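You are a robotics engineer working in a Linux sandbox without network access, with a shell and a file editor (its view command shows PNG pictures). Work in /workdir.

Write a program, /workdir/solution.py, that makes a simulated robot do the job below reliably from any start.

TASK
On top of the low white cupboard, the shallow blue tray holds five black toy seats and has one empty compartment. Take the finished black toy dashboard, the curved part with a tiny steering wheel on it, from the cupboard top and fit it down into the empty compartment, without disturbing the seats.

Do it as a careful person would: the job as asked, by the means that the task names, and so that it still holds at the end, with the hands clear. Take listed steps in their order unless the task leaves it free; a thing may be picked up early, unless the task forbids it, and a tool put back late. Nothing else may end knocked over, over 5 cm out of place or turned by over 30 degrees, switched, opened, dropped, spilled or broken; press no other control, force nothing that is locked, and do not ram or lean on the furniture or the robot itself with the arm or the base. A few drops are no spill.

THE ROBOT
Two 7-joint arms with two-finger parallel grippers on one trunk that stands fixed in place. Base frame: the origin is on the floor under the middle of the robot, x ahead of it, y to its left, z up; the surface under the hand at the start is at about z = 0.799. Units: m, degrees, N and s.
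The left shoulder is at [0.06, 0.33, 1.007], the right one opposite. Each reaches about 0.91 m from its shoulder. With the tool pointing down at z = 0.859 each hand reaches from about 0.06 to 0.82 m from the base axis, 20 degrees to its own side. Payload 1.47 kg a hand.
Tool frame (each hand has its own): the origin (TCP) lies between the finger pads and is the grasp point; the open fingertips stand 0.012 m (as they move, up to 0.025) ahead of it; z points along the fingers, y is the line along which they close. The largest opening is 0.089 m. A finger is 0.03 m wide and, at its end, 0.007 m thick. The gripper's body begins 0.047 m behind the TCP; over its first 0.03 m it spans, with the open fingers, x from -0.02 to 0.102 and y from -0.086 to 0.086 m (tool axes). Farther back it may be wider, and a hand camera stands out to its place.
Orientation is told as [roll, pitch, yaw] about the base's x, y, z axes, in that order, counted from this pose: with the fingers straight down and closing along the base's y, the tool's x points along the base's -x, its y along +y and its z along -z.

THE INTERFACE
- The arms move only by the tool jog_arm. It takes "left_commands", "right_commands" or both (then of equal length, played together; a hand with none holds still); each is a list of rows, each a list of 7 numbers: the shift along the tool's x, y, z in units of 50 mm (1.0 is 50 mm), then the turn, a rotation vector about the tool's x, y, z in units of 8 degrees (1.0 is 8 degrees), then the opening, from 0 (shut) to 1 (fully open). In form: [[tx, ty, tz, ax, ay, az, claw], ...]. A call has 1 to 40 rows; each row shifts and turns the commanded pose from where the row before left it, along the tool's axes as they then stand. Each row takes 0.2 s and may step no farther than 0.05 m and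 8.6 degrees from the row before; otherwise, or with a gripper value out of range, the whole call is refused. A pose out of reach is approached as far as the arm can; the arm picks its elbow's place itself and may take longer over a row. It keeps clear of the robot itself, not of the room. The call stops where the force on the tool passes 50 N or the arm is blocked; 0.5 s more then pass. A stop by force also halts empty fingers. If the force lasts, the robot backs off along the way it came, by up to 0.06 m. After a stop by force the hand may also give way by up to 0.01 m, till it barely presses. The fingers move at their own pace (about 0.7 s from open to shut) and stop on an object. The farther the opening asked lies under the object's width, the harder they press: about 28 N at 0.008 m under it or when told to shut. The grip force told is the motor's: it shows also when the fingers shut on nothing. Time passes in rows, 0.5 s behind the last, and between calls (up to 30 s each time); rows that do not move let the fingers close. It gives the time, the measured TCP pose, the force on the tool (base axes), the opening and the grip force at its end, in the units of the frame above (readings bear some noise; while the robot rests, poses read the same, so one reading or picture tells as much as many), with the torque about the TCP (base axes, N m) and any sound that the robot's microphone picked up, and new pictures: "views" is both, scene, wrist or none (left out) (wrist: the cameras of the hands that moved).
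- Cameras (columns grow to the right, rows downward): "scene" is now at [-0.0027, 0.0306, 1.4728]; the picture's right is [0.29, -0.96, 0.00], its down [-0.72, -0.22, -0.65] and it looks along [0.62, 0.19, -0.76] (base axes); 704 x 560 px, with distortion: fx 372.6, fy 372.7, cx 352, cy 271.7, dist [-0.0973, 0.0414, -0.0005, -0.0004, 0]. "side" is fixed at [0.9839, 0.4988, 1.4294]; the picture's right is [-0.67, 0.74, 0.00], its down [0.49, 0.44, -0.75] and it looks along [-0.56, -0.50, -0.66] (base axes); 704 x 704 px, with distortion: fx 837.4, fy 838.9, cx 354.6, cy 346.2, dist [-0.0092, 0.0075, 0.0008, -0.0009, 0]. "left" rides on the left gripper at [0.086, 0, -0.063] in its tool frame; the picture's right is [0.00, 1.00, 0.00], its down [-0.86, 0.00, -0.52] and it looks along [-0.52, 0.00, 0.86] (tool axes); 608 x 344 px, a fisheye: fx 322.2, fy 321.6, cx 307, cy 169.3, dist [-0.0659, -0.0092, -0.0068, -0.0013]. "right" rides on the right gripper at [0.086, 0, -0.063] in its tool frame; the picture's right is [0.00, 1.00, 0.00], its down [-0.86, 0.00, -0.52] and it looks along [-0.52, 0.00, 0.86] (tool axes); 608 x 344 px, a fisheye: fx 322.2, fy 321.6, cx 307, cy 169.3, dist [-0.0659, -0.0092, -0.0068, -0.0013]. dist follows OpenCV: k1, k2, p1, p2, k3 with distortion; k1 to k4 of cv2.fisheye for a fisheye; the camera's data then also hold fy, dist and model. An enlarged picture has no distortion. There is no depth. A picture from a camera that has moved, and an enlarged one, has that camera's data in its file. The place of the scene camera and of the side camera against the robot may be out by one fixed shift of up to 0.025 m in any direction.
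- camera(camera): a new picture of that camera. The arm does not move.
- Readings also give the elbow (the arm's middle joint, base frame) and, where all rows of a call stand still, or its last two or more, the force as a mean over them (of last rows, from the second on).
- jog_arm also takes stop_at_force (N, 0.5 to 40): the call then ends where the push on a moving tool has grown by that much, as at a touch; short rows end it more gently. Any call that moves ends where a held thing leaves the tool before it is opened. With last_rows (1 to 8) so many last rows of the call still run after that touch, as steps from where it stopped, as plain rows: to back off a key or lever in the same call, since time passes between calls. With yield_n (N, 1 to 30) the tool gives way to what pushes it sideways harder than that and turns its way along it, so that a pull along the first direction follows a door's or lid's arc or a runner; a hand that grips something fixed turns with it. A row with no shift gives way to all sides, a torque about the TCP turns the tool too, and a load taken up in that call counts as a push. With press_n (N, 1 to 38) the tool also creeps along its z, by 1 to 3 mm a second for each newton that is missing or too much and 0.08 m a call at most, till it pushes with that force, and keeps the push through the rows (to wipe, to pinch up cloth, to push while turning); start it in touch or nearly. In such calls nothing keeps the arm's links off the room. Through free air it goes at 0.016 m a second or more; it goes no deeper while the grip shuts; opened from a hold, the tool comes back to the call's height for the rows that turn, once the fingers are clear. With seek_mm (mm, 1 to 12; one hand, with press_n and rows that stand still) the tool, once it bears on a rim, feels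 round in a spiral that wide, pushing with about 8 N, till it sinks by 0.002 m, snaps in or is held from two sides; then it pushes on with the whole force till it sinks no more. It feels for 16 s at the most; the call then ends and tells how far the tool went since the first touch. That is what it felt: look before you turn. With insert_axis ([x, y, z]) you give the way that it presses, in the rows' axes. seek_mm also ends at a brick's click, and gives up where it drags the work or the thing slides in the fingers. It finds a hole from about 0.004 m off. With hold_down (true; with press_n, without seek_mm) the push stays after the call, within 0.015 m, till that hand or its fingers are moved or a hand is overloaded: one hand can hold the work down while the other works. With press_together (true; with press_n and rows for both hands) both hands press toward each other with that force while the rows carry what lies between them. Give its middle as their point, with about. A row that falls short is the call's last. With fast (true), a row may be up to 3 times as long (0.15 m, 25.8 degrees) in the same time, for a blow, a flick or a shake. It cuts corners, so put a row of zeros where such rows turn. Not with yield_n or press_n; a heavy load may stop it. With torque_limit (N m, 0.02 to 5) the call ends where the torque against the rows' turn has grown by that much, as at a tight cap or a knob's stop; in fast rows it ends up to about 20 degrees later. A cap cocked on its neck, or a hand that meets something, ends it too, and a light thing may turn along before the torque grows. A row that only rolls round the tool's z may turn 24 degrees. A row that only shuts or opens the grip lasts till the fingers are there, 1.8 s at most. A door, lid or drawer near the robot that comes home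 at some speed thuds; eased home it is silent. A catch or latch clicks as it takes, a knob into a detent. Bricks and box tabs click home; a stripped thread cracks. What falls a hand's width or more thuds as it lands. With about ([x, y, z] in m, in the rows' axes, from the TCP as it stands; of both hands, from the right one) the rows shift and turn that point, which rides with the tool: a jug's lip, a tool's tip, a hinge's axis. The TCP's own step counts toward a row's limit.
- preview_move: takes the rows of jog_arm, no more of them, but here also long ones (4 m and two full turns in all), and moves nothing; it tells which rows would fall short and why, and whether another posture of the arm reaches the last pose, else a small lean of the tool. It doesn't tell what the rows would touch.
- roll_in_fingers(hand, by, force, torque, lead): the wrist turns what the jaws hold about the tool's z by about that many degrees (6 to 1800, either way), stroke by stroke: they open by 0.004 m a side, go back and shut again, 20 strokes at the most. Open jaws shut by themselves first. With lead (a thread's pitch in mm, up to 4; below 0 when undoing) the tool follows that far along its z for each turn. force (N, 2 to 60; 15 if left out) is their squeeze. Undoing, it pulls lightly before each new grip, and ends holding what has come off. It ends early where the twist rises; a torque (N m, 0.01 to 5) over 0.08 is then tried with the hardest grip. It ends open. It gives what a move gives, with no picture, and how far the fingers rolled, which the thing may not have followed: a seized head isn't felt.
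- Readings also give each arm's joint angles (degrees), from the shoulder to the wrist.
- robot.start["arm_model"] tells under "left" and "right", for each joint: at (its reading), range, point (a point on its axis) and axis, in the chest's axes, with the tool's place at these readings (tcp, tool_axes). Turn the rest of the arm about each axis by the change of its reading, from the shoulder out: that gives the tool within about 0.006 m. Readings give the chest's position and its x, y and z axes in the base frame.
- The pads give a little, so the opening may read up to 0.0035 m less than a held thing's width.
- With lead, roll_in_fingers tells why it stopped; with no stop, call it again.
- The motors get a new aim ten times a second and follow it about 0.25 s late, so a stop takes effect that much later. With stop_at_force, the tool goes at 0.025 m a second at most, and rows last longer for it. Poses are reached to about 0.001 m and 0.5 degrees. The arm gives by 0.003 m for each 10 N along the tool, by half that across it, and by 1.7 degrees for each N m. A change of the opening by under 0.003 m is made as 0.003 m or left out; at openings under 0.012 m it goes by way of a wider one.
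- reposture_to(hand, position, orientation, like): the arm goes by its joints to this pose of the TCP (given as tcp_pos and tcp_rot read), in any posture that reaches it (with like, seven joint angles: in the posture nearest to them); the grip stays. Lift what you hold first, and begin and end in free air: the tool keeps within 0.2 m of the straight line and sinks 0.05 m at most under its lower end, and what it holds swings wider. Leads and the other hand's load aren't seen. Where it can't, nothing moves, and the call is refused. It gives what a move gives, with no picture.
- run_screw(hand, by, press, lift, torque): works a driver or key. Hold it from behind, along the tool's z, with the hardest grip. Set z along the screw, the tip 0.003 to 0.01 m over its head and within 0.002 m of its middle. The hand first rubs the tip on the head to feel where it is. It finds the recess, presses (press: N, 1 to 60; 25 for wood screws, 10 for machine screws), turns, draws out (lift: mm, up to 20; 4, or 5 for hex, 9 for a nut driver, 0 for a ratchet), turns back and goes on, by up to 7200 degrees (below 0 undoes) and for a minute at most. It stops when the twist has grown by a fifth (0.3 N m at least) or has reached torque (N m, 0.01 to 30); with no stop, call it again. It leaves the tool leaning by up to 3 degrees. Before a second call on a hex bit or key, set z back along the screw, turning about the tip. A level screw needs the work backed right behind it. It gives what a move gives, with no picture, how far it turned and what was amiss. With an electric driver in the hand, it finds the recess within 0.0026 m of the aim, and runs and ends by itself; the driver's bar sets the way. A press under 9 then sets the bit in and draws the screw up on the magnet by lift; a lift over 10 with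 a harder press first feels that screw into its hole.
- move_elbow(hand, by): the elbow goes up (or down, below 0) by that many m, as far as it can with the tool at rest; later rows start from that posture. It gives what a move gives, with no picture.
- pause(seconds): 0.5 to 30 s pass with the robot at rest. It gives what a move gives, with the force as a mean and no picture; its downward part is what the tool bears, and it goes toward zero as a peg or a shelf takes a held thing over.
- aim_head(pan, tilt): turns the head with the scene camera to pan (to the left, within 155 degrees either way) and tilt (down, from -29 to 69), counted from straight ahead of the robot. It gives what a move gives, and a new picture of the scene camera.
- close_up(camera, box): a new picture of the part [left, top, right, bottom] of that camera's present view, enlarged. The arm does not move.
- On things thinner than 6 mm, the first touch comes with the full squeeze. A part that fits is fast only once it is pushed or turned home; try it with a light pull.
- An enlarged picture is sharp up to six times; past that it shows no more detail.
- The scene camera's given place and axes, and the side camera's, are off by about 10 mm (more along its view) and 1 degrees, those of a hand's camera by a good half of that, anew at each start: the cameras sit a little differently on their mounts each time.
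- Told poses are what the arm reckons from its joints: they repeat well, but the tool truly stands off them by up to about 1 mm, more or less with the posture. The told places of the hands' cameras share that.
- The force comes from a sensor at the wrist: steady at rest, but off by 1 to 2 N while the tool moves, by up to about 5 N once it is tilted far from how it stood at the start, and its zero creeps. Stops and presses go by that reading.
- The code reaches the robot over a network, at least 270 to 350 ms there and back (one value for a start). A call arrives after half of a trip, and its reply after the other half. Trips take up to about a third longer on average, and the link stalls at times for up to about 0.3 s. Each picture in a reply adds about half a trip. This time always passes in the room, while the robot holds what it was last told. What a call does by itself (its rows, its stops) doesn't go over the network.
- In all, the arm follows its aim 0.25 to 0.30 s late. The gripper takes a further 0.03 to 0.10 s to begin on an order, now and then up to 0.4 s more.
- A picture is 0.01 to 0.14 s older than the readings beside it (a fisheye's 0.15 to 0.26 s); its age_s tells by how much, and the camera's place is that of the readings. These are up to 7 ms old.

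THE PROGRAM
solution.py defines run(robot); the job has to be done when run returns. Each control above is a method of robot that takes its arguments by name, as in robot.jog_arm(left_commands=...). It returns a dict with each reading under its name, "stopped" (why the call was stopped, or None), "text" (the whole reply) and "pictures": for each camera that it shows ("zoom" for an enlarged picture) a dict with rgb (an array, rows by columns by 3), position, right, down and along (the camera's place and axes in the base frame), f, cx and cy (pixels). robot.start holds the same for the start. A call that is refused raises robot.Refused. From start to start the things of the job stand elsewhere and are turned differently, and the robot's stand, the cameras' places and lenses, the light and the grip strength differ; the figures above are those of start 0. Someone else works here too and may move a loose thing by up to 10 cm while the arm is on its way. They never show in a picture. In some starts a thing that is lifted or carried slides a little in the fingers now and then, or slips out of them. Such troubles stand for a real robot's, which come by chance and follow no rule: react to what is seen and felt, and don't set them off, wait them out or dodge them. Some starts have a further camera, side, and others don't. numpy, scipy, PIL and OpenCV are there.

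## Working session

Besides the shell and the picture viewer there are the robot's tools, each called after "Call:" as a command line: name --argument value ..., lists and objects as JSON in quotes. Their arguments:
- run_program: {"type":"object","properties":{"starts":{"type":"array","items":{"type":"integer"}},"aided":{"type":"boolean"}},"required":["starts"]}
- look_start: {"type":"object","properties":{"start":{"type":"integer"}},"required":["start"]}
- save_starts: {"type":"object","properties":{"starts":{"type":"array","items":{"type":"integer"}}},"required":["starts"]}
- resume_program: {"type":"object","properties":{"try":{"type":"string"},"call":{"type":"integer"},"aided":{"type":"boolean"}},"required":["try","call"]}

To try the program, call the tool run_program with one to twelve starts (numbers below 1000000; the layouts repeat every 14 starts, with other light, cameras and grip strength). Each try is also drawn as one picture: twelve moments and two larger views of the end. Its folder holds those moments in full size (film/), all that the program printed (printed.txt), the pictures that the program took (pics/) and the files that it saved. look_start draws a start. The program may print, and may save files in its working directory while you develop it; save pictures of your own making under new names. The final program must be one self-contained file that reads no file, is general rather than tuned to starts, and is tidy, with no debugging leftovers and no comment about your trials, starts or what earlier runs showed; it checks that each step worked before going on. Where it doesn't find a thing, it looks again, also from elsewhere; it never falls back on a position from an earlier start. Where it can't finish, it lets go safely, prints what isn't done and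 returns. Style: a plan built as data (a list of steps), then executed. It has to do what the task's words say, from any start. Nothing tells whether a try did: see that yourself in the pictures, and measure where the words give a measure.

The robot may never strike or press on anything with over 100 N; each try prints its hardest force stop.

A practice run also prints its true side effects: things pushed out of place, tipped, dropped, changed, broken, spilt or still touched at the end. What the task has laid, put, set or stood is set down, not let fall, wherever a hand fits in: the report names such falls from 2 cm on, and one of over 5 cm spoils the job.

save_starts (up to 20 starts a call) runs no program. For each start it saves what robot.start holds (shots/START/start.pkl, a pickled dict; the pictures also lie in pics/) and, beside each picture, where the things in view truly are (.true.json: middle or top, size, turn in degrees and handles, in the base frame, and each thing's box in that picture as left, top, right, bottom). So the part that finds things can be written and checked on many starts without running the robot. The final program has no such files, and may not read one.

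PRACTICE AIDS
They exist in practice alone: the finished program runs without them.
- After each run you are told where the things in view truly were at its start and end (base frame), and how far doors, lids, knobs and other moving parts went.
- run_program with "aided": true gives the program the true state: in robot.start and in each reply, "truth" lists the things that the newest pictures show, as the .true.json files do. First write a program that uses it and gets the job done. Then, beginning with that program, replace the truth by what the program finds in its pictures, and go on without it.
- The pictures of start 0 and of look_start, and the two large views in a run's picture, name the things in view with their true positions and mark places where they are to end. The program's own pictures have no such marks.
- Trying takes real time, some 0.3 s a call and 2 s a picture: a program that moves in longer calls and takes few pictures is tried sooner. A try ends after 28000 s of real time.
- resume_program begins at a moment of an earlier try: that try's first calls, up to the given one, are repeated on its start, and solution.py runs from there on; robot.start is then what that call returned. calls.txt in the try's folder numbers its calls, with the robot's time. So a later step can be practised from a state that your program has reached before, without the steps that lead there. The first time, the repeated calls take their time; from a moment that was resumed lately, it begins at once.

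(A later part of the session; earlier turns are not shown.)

```bash
cd /workdir; grep '^go' runs/003_start4/printed.txt | head -32 | cut -c1-150 | awk 'NR%2==1'; python3 -c "
import pickle,cv2,numpy as np
s=pickle.load(open('runs/003_start4/shots.pkl','rb'))
def sheet(tag,n,sz,name,g=.55):
    ims=[cv2.resize(x['zoom']['rgb'][:,:,::-1],(sz,sz),interpolation=cv2.INTER_AREA) for x in s if x['tag'] in tag]
    ims=[((i/255.)**g*255).astype('uint8') for i in ims]
    while len(ims)%n: ims.append(ims[0]*0)
    cv2.imwrite(name,np.vstack([np.hstack(ims[i:i+n]) for i in range(0,len(ims),n)]))
sheet(['dash'],4,440,'viz/a.png');sheet(['tray'],3,500,'viz/b.png',.8);sheet(['grip','fing'],4,440,'viz/c.png')
"
```

```text
go left [0.584 0.19  1.   ] [0. 0. 0.] err [ 0.   0.  -0.6] 0.17 None [135.6, -36.0, -100.9, 93.3, -35.8, 81.1, -141.2] [0.0, 0.0, 0.0] 0.0888
go left [0.5868 0.1884 0.8779] [  0.   0. -30.] err [ 0.3 -0.4 -0.3] 0.3 None [136.2, -47.8, -104.9, 103.4, -49.5, 69.8, -163.6] [-0.2, -0.2, 0.0] 0.0
go left [0.6248 0.19   0.8657] [ 0. 31.  0.] err [-2.2  0.9 -0.6] 0.48 None [175.1, -78.2, -99.5, 29.8, -61.0, 122.9, -150.1] [0.0, 0.2, 0.3] 0.0888
go left [0.5148 0.19   0.8889] [  0. -30.   0.] err [-0.3 -0.1 -0.4] 0.47 None [109.8, -70.3, -78.4, 141.4, -98.7, 73.3, -101.6] [-0.2, 0.0, -0.5] 0.0
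go left [0.586  0.1925 0.8779] [ 0.  0. 52.] err [ 0.2  0.1 -0.5] 0.46 None [133.5, -69.9, -87.9, 101.3, -69.7, 88.4, -73.3] [0.1, -0.3, -0.1] 0.0888
go left [0.5314 0.1227 0.8727] [ -0. -42.  52.] err [-0.8 -0.3 -0.6] 0.13 None [157.0, -51.0, -100.3, 114.3, -85.8, 97.7, -43.4] [-0.5, -0.3, 0.0] 0.0
go left [0.5837 0.1932 0.8779] [ 0.  0. 95.] err [0.2 0.1 0.3] 0.42 None [132.7, -65.6, -90.5, 102.5, -66.2, 84.6, -30.6] [-0.1, -0.4, 0.0] 0.0888
go left [0.5815 0.192  0.8779] [  0.   0. 142.] err [ 0.7 -0.4  0.1] 0.14 None [132.6, -61.2, -93.5, 103.3, -62.3, 80.6, 14.8] [0.0, -0.5, -0.1] 0.088
go left [0.6513 0.1374 0.8727] [  0. -42. 142.] err [-29.8  22.7  35.3] 17.5 None [175.5, -73.9, -92.1, 43.6, -76.1, 124.6, 2.4] [-0.2, -0.1, 0.5] 0.0
go left [0.5518 0.2151 0.8657] [  0.  31. 142.] err [ 1.1  0.1 -0. ] 0.22 None [104.1, -96.8, -82.2, 135.0, -100.3, 71.5, 21.6] [-0.1, -0.2, -0.7] 0.0
go left [0.5808 0.1894 0.8779] [   0.    0. -170.] err [0.3 0.2 0.1] 0.14 None [134.1, -79.4, -80.9, 102.1, -77.5, 96.6, 67.8] [0.0, -0.1, 0.2] 0.0888
go left [0.582  0.1875 0.8779] [   0.    0. -128.] err [-0.5 -0.2  0.2] 0.25 None [134.1, -77.2, -82.4, 101.9, -75.8, 94.7, 109.3] [-0.3, -0.4, 0.2] 0
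go left [0.6366 0.2573 0.8727] [   0.  -42. -128.] err [-0.2 -0.7 -0.5] 0.47 None [143.6, -88.6, -81.2, 55.5, -52.5, 108.7, 80.7] [0.7, -0.4, -0.2] 0.
go left [0.5846 0.1868 0.8779] [  0.   0. -80.] err [0.3 0.3 0.4] 0.25 None [133.9, -71.1, -86.9, 101.5, -70.7, 89.2, 155.6] [-0.1, -0.2, 0.0] 0.0888
go left [0.5707 0.2652 0.8825] [  0. -35. -80.] err [-0.2 -0.  -0.3] 0.22 None [104.0, -95.1, -80.9, 116.7, -68.0, 73.2, 139.0] [0.4, -0.4, -0.7] 0.08
go left [0.7153 0.1279 0.9362] [   0.   10. -160.] err [-0.1 -0.4 -0.1] 0.28 None [162.6, -71.3, -89.7, 63.3, -82.7, 94.7, 66.0] [0.2, -0.4, 0.0] 0.08
```

View /workdir/viz/a.png

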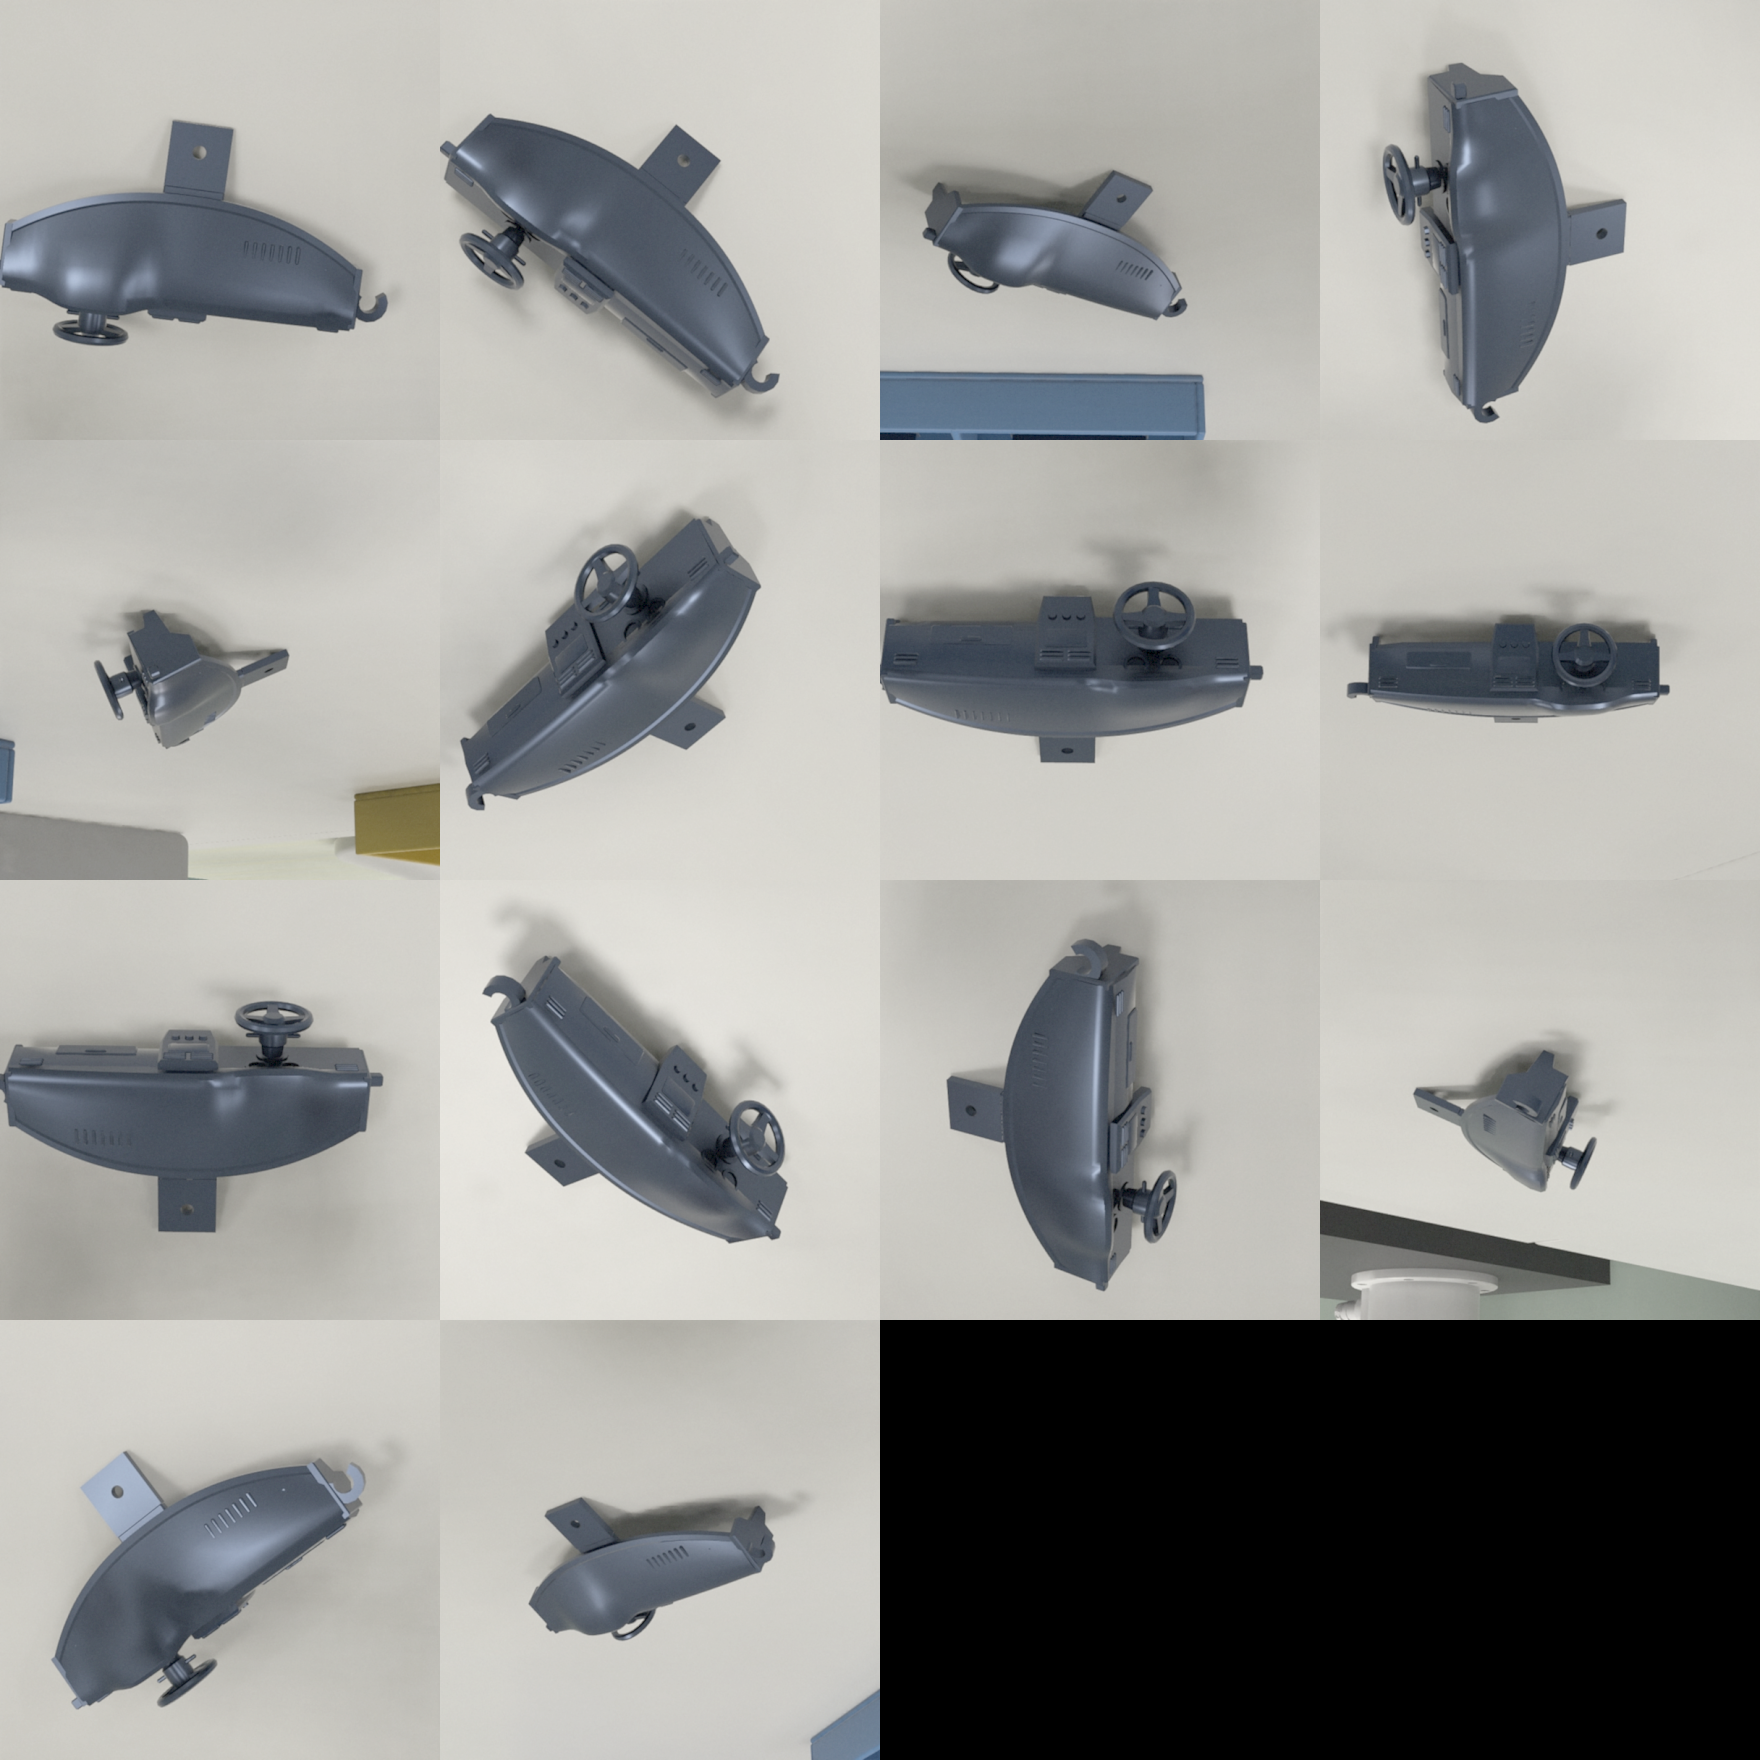

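View /workdir/viz/b.png

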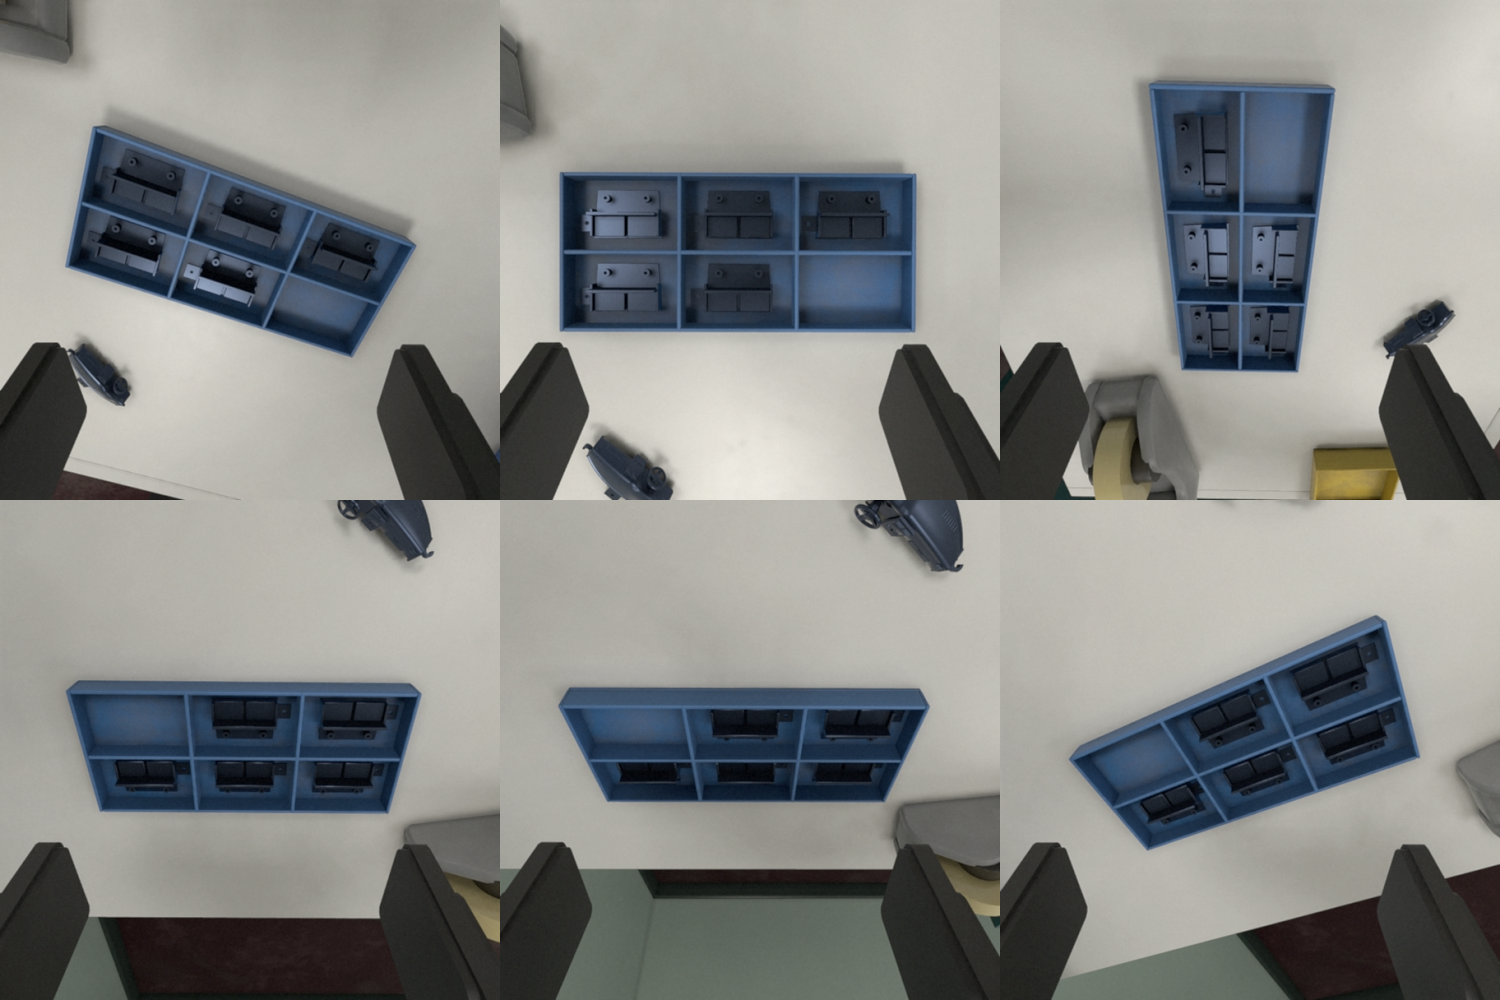

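View /workdir/viz/c.png

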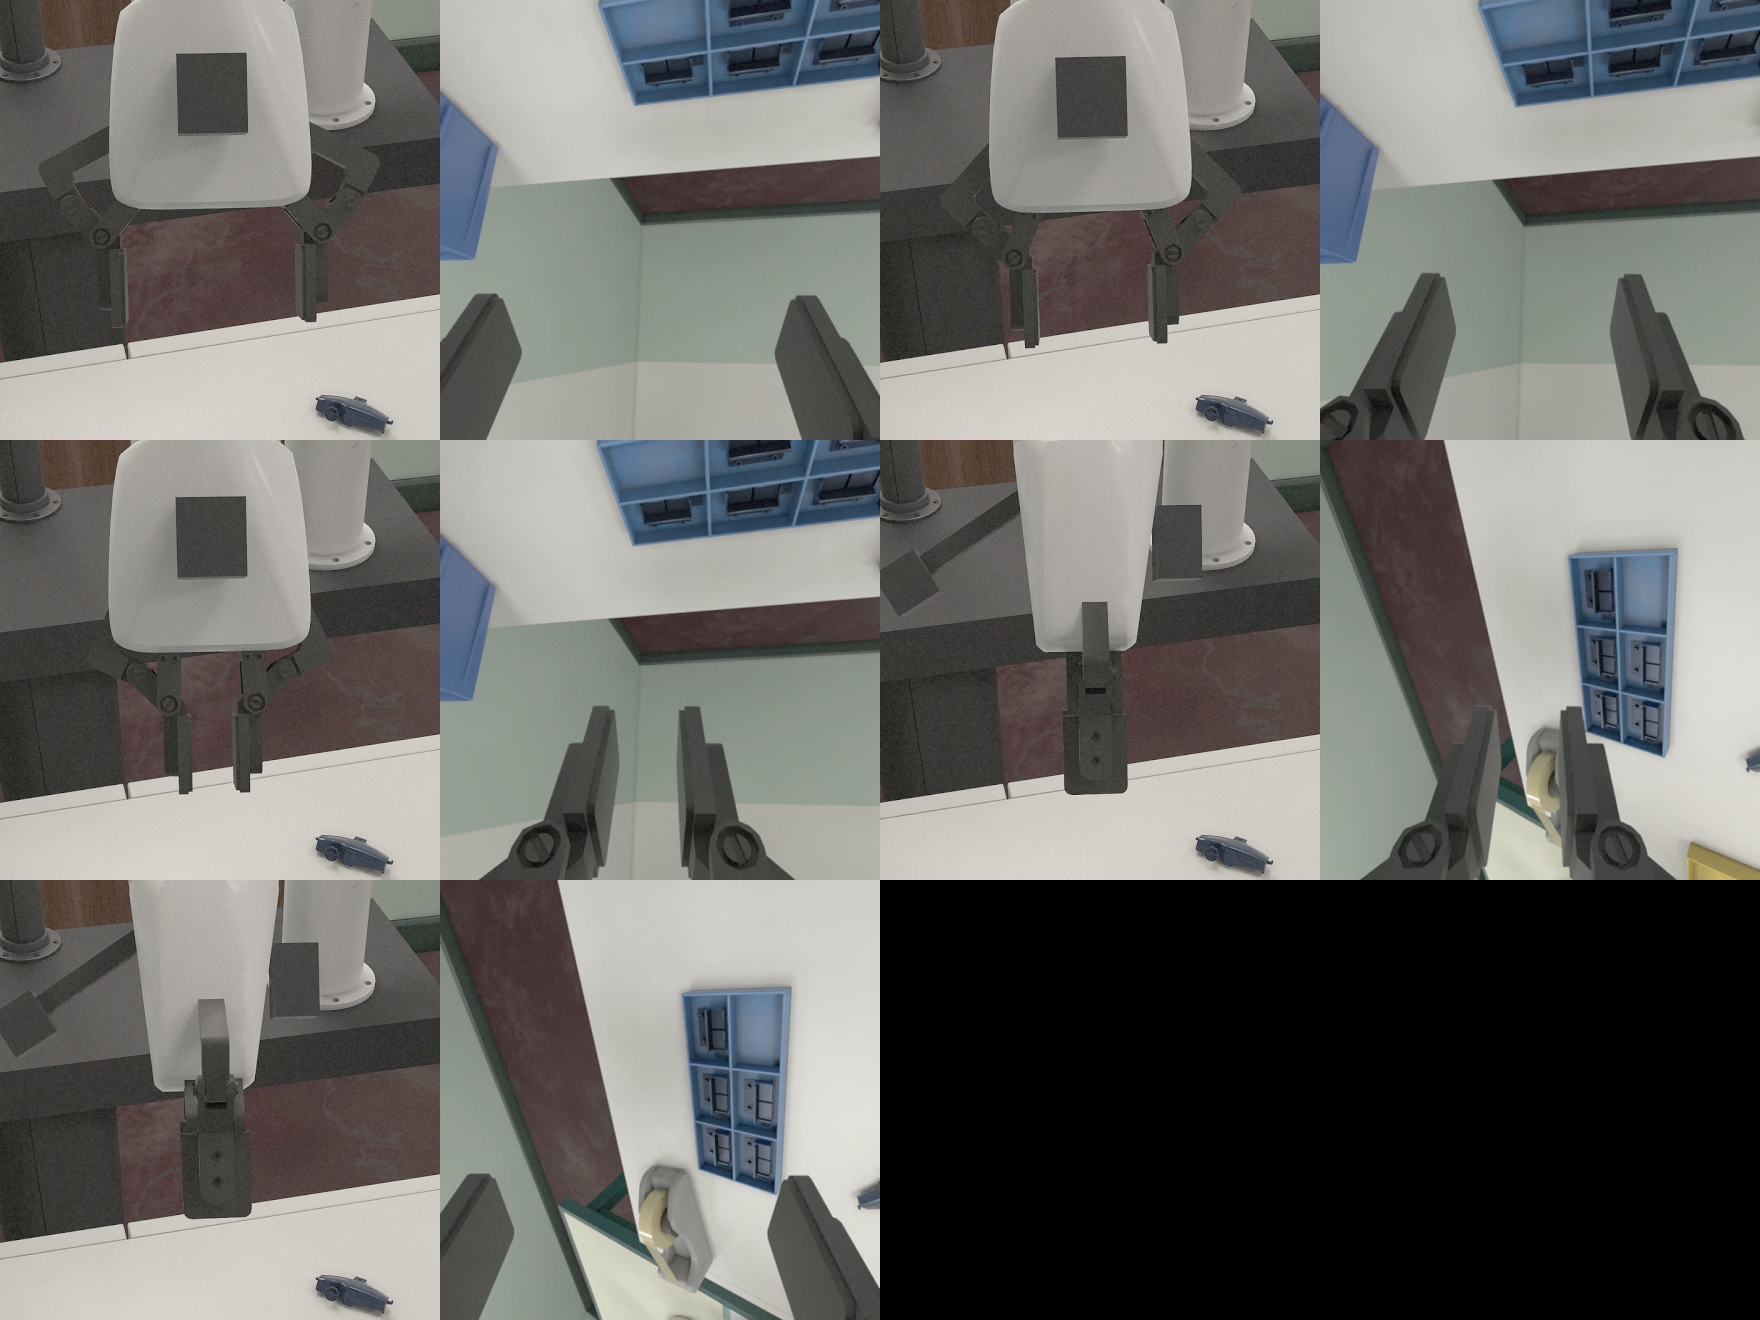

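```bash
cd /workdir; cat > dev/recon.py <<'EOF'
import sys; sys.path.insert(0,'dev')
from base import *
from scipy.optimize import least_squares
from scipy.spatial import ConvexHull
s=pickle.load(open('runs/003_start4/shots.pkl','rb'))
def cam(pic,d):
    R=np.stack([pic['right'],pic['down'],pic['along']],1)
    u,_,vt=np.linalg.svd(R);R=u@vt
    return pic['position']+R@d[:3],R@Rot.from_rotvec(d[3:6]).as_matrix()
def proj(pic,d,P):
    c,R=cam(pic,d);q=(P-c)@R
    return q[:,:2]/q[:,2:]*pic['f']+[pic['cx'],pic['cy']]
def box(t,size=(.188,.084,.016)):
    c,s_=np.cos(t[2]),np.sin(t[2])
    return np.array([[t[0]+c*a*size[0]/2-s_*b*size[1]/2,t[1]+s_*a*size[0]/2+c*b*size[1]/2,t[3]+h*size[2]] for a in(-1,1) for b in(-1,1) for h in(0,1)])
obs=[]
for x in s:
    if x['tag']!='tray':continue
    im=x['zoom']['rgb'].astype(np.float32)
    b=(im[...,2]-im[...,0])/(im.sum(2)+20)
    m=((b>0.05)|(im.sum(2)<200)&(b>0.0)).astype('uint8')
    m=cv2.morphologyEx(m,cv2.MORPH_OPEN,np.ones((3,3)))
    n,l=cv2.connectedComponents(m)
    u,v=proj(x['zoom'],np.zeros(6),np.array([[.71,.126,.81]]))[0].astype(int)
    lab=np.bincount(l[v-20:v+20,u-20:u+20].ravel())[1:].argmax()+1
    c=max(cv2.findContours((l==lab).astype('uint8'),cv2.RETR_EXTERNAL,cv2.CHAIN_APPROX_NONE)[0],key=len)[:,0].astype(float)
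    # refine along normal at red-channel half level
    t=np.roll(c,-4,0)-np.roll(c,4,0);t/=np.linalg.norm(t,axis=1,keepdims=True)+1e-9
    nn=np.stack([-t[:,1],t[:,0]],1)
    ss=np.arange(-5,5.01,.25)
    pts=c[:,None]+nn[:,None]*ss[None,:,None]
    pr=cv2.remap(im[...,0],pts[...,0].astype('f4'),pts[...,1].astype('f4'),cv2.INTER_CUBIC)
    g=np.gradient(pr,axis=1);g=np.maximum(g,0)**4
    off=(g*ss).sum(1)/g.sum(1)
    obs.append((x['zoom'],(c+nn*off[:,None])[::4]))
def res(p,free=False):
    r=[]
    size=p[10:13] if free else (.188,.084,.016)
    for pic,c in obs:
        h=ConvexHull(proj(pic,p[:6],box(p[6:10],size)))
        r.append((c@h.equations[:,:2].T+h.equations[:,2]).max(1))
    return np.concatenate(r)
p0=np.r_[np.zeros(6),.71,.126,-np.pi/2,.8]
o=least_squares(res,p0,loss='soft_l1',x_scale=1e-3,f_scale=.5)
print(np.round(o.x[:3]*1e3,2),np.degrees(o.x[3:6]).round(2),o.x[6:10].round(5),np.degrees(o.x[8]),np.median(abs(o.fun)))
o2=least_squares(lambda p:res(p,True),np.r_[o.x,.188,.084,.016],loss='soft_l1',x_scale=1e-3,f_scale=.5)
print(np.round(o2.x[:3]*1e3,2),np.degrees(o2.x[3:6]).round(2),o2.x[6:].round(5),np.median(abs(o2.fun)))
k=0
for pic,c in obs:
    print(pic['f'],np.median(abs(o2.fun[k:k+len(c)])).round(2),np.mean(o2.fun[k:k+len(c)]).round(2));k+=len(c)
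np.save('dev/he4.npy',o2.x)
EOF
python3 dev/recon.py
```

```text
[ 4.08 -3.99  5.1 ] [-0.57  0.39 -0.17] [ 0.71083  0.12758 -1.57307  0.79961] -90.13005486706749 0.210248956713059
[ 4.14 -3.43  2.58] [-0.4   0.4  -0.19] [ 0.71082  0.12759 -1.57286  0.79967  0.19066  0.08504  0.01571] 0.17328571042871488
432.0 0.14 0.09
431.2 0.17 0.03
431.2 0.24 -0.2
431.2 0.15 -0.01
430.1 0.15 -0.14
432.0 0.21 0.15
```

```bash
cd /workdir; cat > dev/recon2.py <<'EOF'
exec(open('dev/recon.py').read().split('obs=[]')[0])
he=np.load('dev/he4.npy')[:6]
D=[x for x in s if x['tag']=='dash']
hole=[(199,152),(683,160),(1121,198),(1602,233),(269,666),(690,727),(1067,750),(1516,719),(186,1209),(559,1164),(971,1110),(1434,1108),(118,1491),(575,1523)]
H=np.array([((u%440+.5)*608/440-.5,(v%440+.5)*608/440-.5) for u,v in hole])
def res(p): return np.concatenate([(proj(x['zoom'],p[:6],p[None,6:])[0]-h)/x['zoom']['f']*170 for x,h in zip(D,H)]+[p[3:6]*3])
o=least_squares(res,np.r_[he,.57,.2,.803],x_scale=1e-3)
print(o.x[:3]*1e3,np.degrees(o.x[3:6]),o.x[6:]);print(o.fun[:-3].reshape(-1,2).round(2).T)
he=o.x[:6];P=o.x[6:]
masks=[]
for x,h in zip(D,H):
    im=cv2.GaussianBlur(x['zoom']['rgb'].astype('f4'),(0,0),.8)
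    bg=np.median(im.reshape(-1,3),0)
    q=im/bg
    m=((q.mean(2)<.33)|((q[...,2]-q[...,0])/(q.sum(2))>.05)).astype('uint8')
    n,l,st,ce=cv2.connectedComponentsWithStats(m)
    k=max(range(1,n),key=lambda i:st[i,4]/(1+(np.linalg.norm(ce[i]-304)/100)**4))
    c=cv2.findContours((l==k).astype('uint8'),cv2.RETR_EXTERNAL,cv2.CHAIN_APPROX_NONE)[0]
    m=np.zeros_like(m);cv2.drawContours(m,c,-1,1,-1)
    masks.append(m)
yaw=np.radians(52);A=Rot.from_euler('z',yaw).as_matrix();O=np.array([.584,.19,.8])
g=0.25
ax=[np.arange(-32,32,g),np.arange(-22,22,g),np.arange(-1,22,g)]
V=np.stack(np.meshgrid(*ax,indexing='ij'),-1).reshape(-1,3).astype('f4')
cnt=np.zeros(len(V),'f4')
W=V/1000@A.T+O
for x,h,m in zip(D,H,masks):
    uv=proj(x['zoom'],he,W)+(h-proj(x['zoom'],he,P[None])[0])
    md=cv2.dilate(m,np.ones((3,3)))
    u=np.round(uv).astype(int);ok=(u>=0).all(1)&(u<608).all(1)
    cnt[ok]+=1-md[u[ok,1],u[ok,0]]
occ=(cnt==0).reshape([len(a) for a in ax])
pickle.dump((occ,ax,he,P,masks,H),open('dev/hull.pkl','wb'))
pts=V[occ.ravel()];print(pts.min(0),pts.max(0),'hole',(P-O)@A*1e3)
import scipy.ndimage as nd
def dep(o,axis,flip):
    if flip:o=np.flip(o,axis)
    d=o.argmax(axis).astype('f4');any_=o.any(axis)
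    im=cv2.applyColorMap((255-d/o.shape[axis]*255).astype('uint8'),cv2.COLORMAP_TURBO);im[~any_]=255
    im=cv2.resize(np.flip(im.transpose(1,0,2),0).copy(),None,fx=3,fy=3,interpolation=cv2.INTER_NEAREST)
    o_=[a for i,a in enumerate(ax) if i!=axis]
    for t in range(-30,31,5):
        u=int((t-o_[0][0])/g*3);v=int(im.shape[0]-(t-o_[1][0])/g*3)
        cv2.line(im,(u,0),(u,2000),(150,150,150),1);cv2.line(im,(0,v),(2000,v),(150,150,150),1)
        cv2.putText(im,str(t),(u,12),0,.4,(0,0,0));cv2.putText(im,str(t),(0,v),0,.4,(0,0,0))
    return im
a,b,c,d=dep(occ,2,1),dep(occ,1,0),dep(occ,0,0),dep(occ,0,1)
out=np.full((a.shape[0]+b.shape[0],a.shape[1]+c.shape[1],3),255,'uint8')
out[:a.shape[0],:a.shape[1]]=a;out[a.shape[0]:,:a.shape[1]]=b;out[:c.shape[0],a.shape[1]:]=c;out[-d.shape[0]:,a.shape[1]:]=d
cv2.imwrite('viz/a.png',out)
EOF
python3 dev/recon2.py
```

```text
[ 5.58702957 -4.89672707 -0.44974764] [-0.92317411 -0.01501849 -0.19892074] [0.57248878 0.19893568 0.80301348]
[[-0.18  0.24 -0.12 -0.06 -0.1   0.15 -0.01 -0.16 -0.09 -0.08 -0.03  0.22
   0.09  0.13]
 [-0.19 -0.04 -0.21 -0.04  0.28 -0.01  0.08  0.07  0.04 -0.14  0.23 -0.34
   0.12  0.15]]
[-27.  -15.5  -1. ] [26.5  15.25 16.  ] hole [-0.04560142 14.57231914  3.01347869]
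```

View /workdir/viz/a.png

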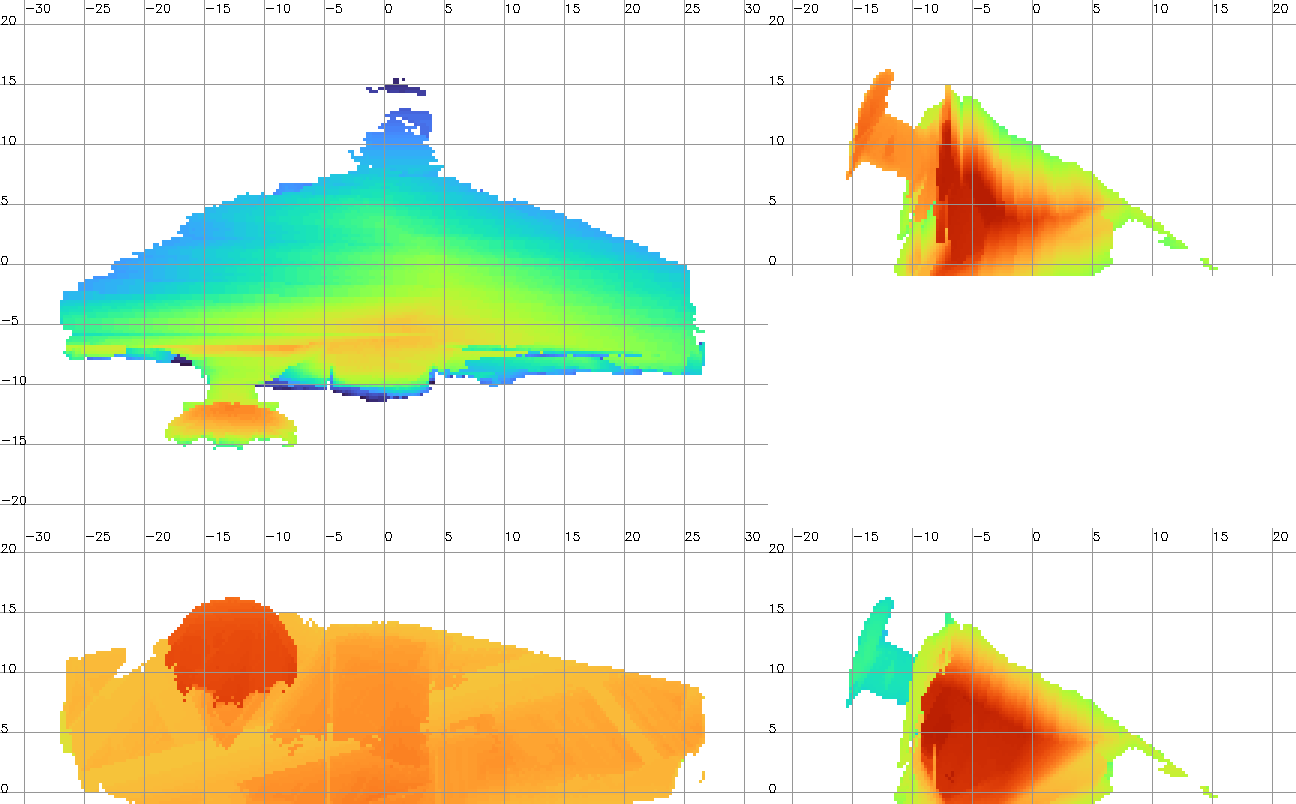

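```bash
cd /workdir; python3 - <<'EOF'
import re
a=open('dev/recon.py').read().split('p0=np.r_')[0]
b=open('dev/recon2.py').read().split('\n',1)[1]
b=b.replace("def res(p): return","def res2(p): return").replace("+[p[3:6]*3])","+[p[3:6]*0])")
b=b.replace("o=least_squares(res,np.r_[he,.57,.2,.803],x_scale=1e-3)",
"""t0=np.load('dev/he4.npy')
oo=least_squares(lambda p:np.r_[res(p[:13],True)*.02,res2(np.r_[p[:6],p[13:]])],np.r_[t0,.57,.2,.803],x_scale=1e-3)
print('tray',oo.x[6:13].round(4))
class o: x=np.r_[oo.x[:6],oo.x[13:]]; fun=res2(x)""")
b=b.replace("(q.mean(2)<.33)|((q[...,2]-q[...,0])/(q.sum(2))>.05)","(q.mean(2)<.25)|((q[...,2]-q[...,0])/(q.sum(2))>.035)")
b=b.replace("    masks.append(m)","    masks.append(m); t=x['zoom']['rgb'][:,:,::-1].copy(); cv2.drawContours(t,c,-1,(0,0,255),2); tiles.append(cv2.resize(t,(250,250),interpolation=cv2.INTER_AREA))").replace("masks=[]","masks=[];tiles=[]")
b+="\ncv2.imwrite('viz/b.png',np.vstack([np.hstack(tiles[:7]),np.hstack(tiles[7:])]))\n"
open('dev/recon3.py','w').write(a+b)
EOF
python3 dev/recon3.py
```

```text
tray [ 0.7107  0.1276 -1.5738  0.8     0.192   0.0855  0.0165]
[ 5.15323077 -4.43396738  0.23340897] [-0.74731262  0.1271588  -0.16338583] [0.57253538 0.19889625 0.80286995]
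[[-0.15  0.24 -0.18 -0.05 -0.18  0.15 -0.   -0.24 -0.05 -0.06 -0.01  0.16
   0.12  0.08]
 [-0.24  0.02 -0.2  -0.08  0.3  -0.03  0.08  0.08  0.09 -0.13  0.22 -0.3
   0.09  0.16]]
[-28.5  -16.75  -1.  ] [30.5  15.5  16.25] hole [-0.0479833  14.51131919  2.86994593]
```

View /workdir/viz/b.png

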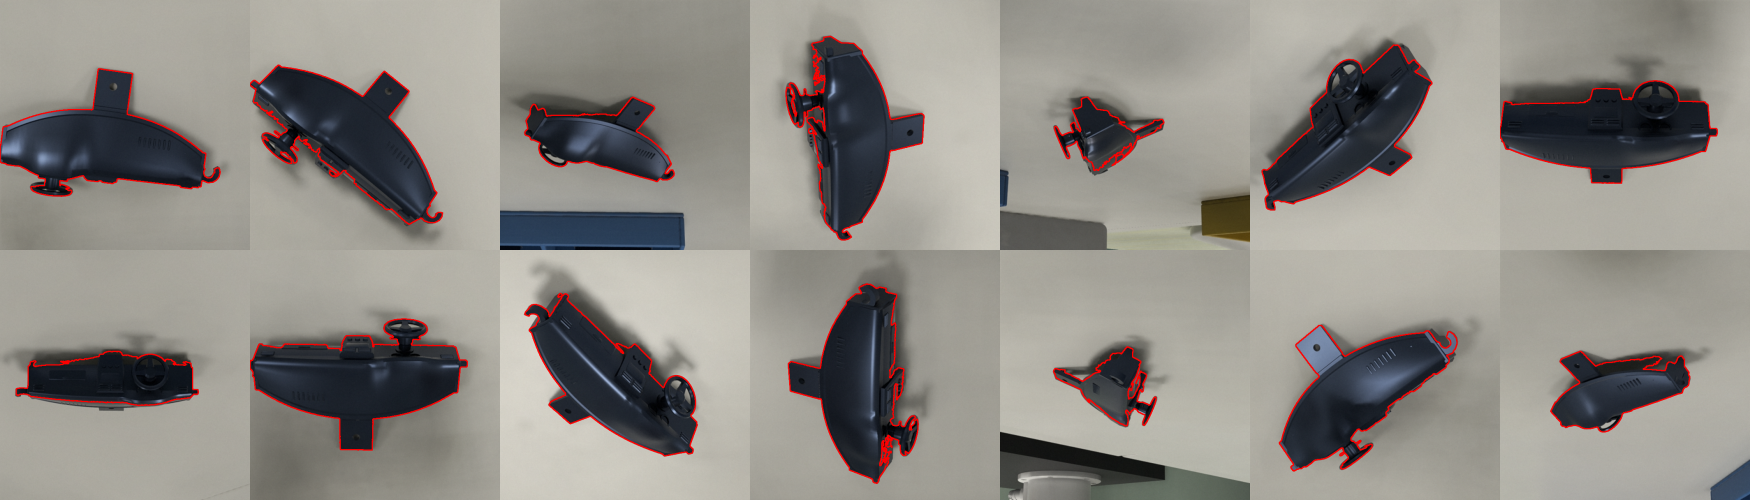

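View /workdir/viz/a.png

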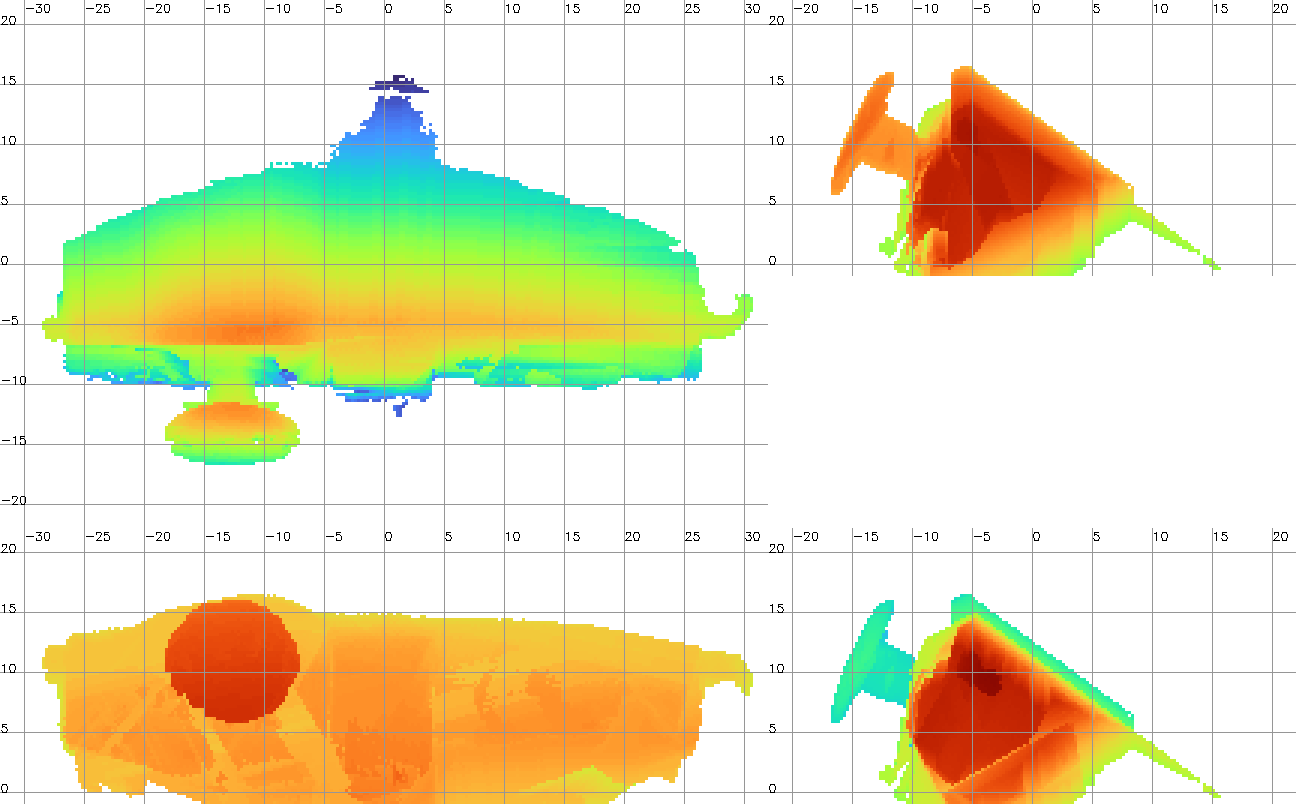

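```bash
cd /workdir; cat > dev/recon4.py <<'EOF'
src=open('dev/recon3.py').read().split("t0=np.load")[0]
exec(src)
F=[1.]
def proj(pic,d,P):
    c,R=cam(pic,d);q=(P-c)@R
    return q[:,:2]/q[:,2:]*pic['f']*F[0]+[pic['cx'],pic['cy']]
t0=np.load('dev/he4.npy')
def r(p):
    F[0]=p[-1]
    return np.r_[res(p[:13],True)*.1,res2(np.r_[p[:6],p[13:16]])]
o=least_squares(r,np.r_[t0,.57,.2,.803,1],x_scale=1e-3,loss='soft_l1',f_scale=.1)
print(o.x[:3]*1e3,np.degrees(o.x[3:6]),o.x[6:].round(4),o.cost)
o=least_squares(lambda p:r(np.r_[p,1]),np.r_[t0,.57,.2,.803],x_scale=1e-3,loss='soft_l1',f_scale=.1)
print(o.x[:3]*1e3,np.degrees(o.x[3:6]),o.x[6:].round(4),o.cost)
T=[x for x in s if x['tag']=='tray']
a=T[1]['zoom']['rgb'][190:420,440:608,::-1];b=T[3]['zoom']['rgb'][200:315,70:238,::-1];c=T[4]['zoom']['rgb'][210:325,50:218,::-1]
im=np.hstack([a,np.vstack([b,c])]);im=((im/255.)**.7*255).astype('uint8')
cv2.imwrite('viz/a.png',cv2.resize(im,None,fx=3.5,fy=3.5,interpolation=cv2.INTER_CUBIC))
for x in T[:2]+D[:2]: print({k:v for k,v in x['zoom'].items() if k!='rgb'},{k:v for k,v in x['full'].items() if k!='rgb'})
EOF
python3 dev/recon4.py
```

```text
[ 4.59426373 -3.44513915  2.59900024] [-0.4115781   0.28533925 -0.10301579] [ 0.7108  0.1276 -1.5747  0.7997  0.1907  0.085   0.0157  0.5727  0.1988
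  0.8028  0.9995] 0.9777123537623372
[ 4.59306664 -3.45819407  2.53305693] [-0.41530228  0.28532809 -0.10390678] [ 0.7108  0.1276 -1.5747  0.7998  0.1906  0.085   0.0157  0.5727  0.1988
  0.8028] 0.9778511440549725
{'position': array([0.785 , 0.1531, 1.0137]), 'right': array([ 0.3396, -0.9406, -0.0013]), 'down': array([-0.8785, -0.3176,  0.3569]), 'along': array([-0.3361, -0.1201, -0.9341]), 'f': 432.0, 'cx': 303.8, 'cy': 302.1, 'age_s': 0.241} {'position': array([0.7851, 0.153 , 1.0133]), 'right': array([ 0.3396, -0.9406, -0.0028]), 'down': array([-0.8779, -0.3179,  0.3582]), 'along': array([-0.3377, -0.1191, -0.9337]), 'f': 322.2, 'cx': 307.0, 'cy': 169.3, 'fy': 321.6, 'dist': array([-0.0659, -0.0092, -0.0068, -0.0013]), 'model': 'fisheye', 'age_s': 0.242}
{'position': array([0.7112, 0.1261, 1.008 ]), 'right': array([-0.002 , -1.    ,  0.0018]), 'down': array([-1.   ,  0.002,  0.002]), 'along': array([-0.002 , -0.0018, -1.    ]), 'f': 431.2, 'cx': 306.2, 'cy': 302.1, 'age_s': 0.241} {'position': array([0.7107, 0.1257, 1.0077]), 'right': array([-0.003, -1.   ,  0.001]), 'down': array([-1.    ,  0.003 ,  0.0013]), 'along': array([-0.0013, -0.001 , -1.    ]), 'f': 322.2, 'cx': 307.0, 'cy': 169.3, 'fy': 321.6, 'dist': array([-0.0659, -0.0092, -0.0068, -0.0013]), 'model': 'fisheye', 'age_s': 0.229}
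{'position': array([0.5129, 0.232 , 0.9404]), 'right': array([ 0.5014,  0.8651, -0.004 ]), 'down': array([ 0.739 , -0.4259,  0.522 ]), 'along': array([ 0.45  , -0.2647, -0.853 ]), 'f': 1453.9, 'cx': 308.7, 'cy': 314.8, 'age_s': 0.228} {'position': array([0.513 , 0.2322, 0.9404]), 'right': array([ 0.502 ,  0.8649, -0.0042]), 'down': array([ 0.7389, -0.4263,  0.5218]), 'along': array([ 0.4496, -0.265 , -0.8531]), 'f': 322.2, 'cx': 307.0, 'cy': 169.3, 'fy': 321.6, 'dist': array([-0.0659, -0.0092, -0.0068, -0.0013]), 'model': 'fisheye', 'age_s': 0.239}
{'position': array([0.5807, 0.1919, 0.9636]), 'right': array([-0.0018,  1.    , -0.004 ]), 'down': array([0.9999, 0.0018, 0.0113]), 'along': array([ 0.0113, -0.004 , -0.9999]), 'f': 1452.4, 'cx': 318.4, 'cy': 290.5, 'age_s': 0.216} {'position': array([0.5807, 0.1919, 0.9633]), 'right': array([-0.0024,  1.    , -0.0042]), 'down': array([1.    , 0.0025, 0.0104]), 'along': array([ 0.0104, -0.0042, -1.    ]), 'f': 322.2, 'cx': 307.0, 'cy': 169.3, 'fy': 321.6, 'dist': array([-0.0659, -0.0092, -0.0068, -0.0013]), 'model': 'fisheye', 'age_s': 0.237}
```

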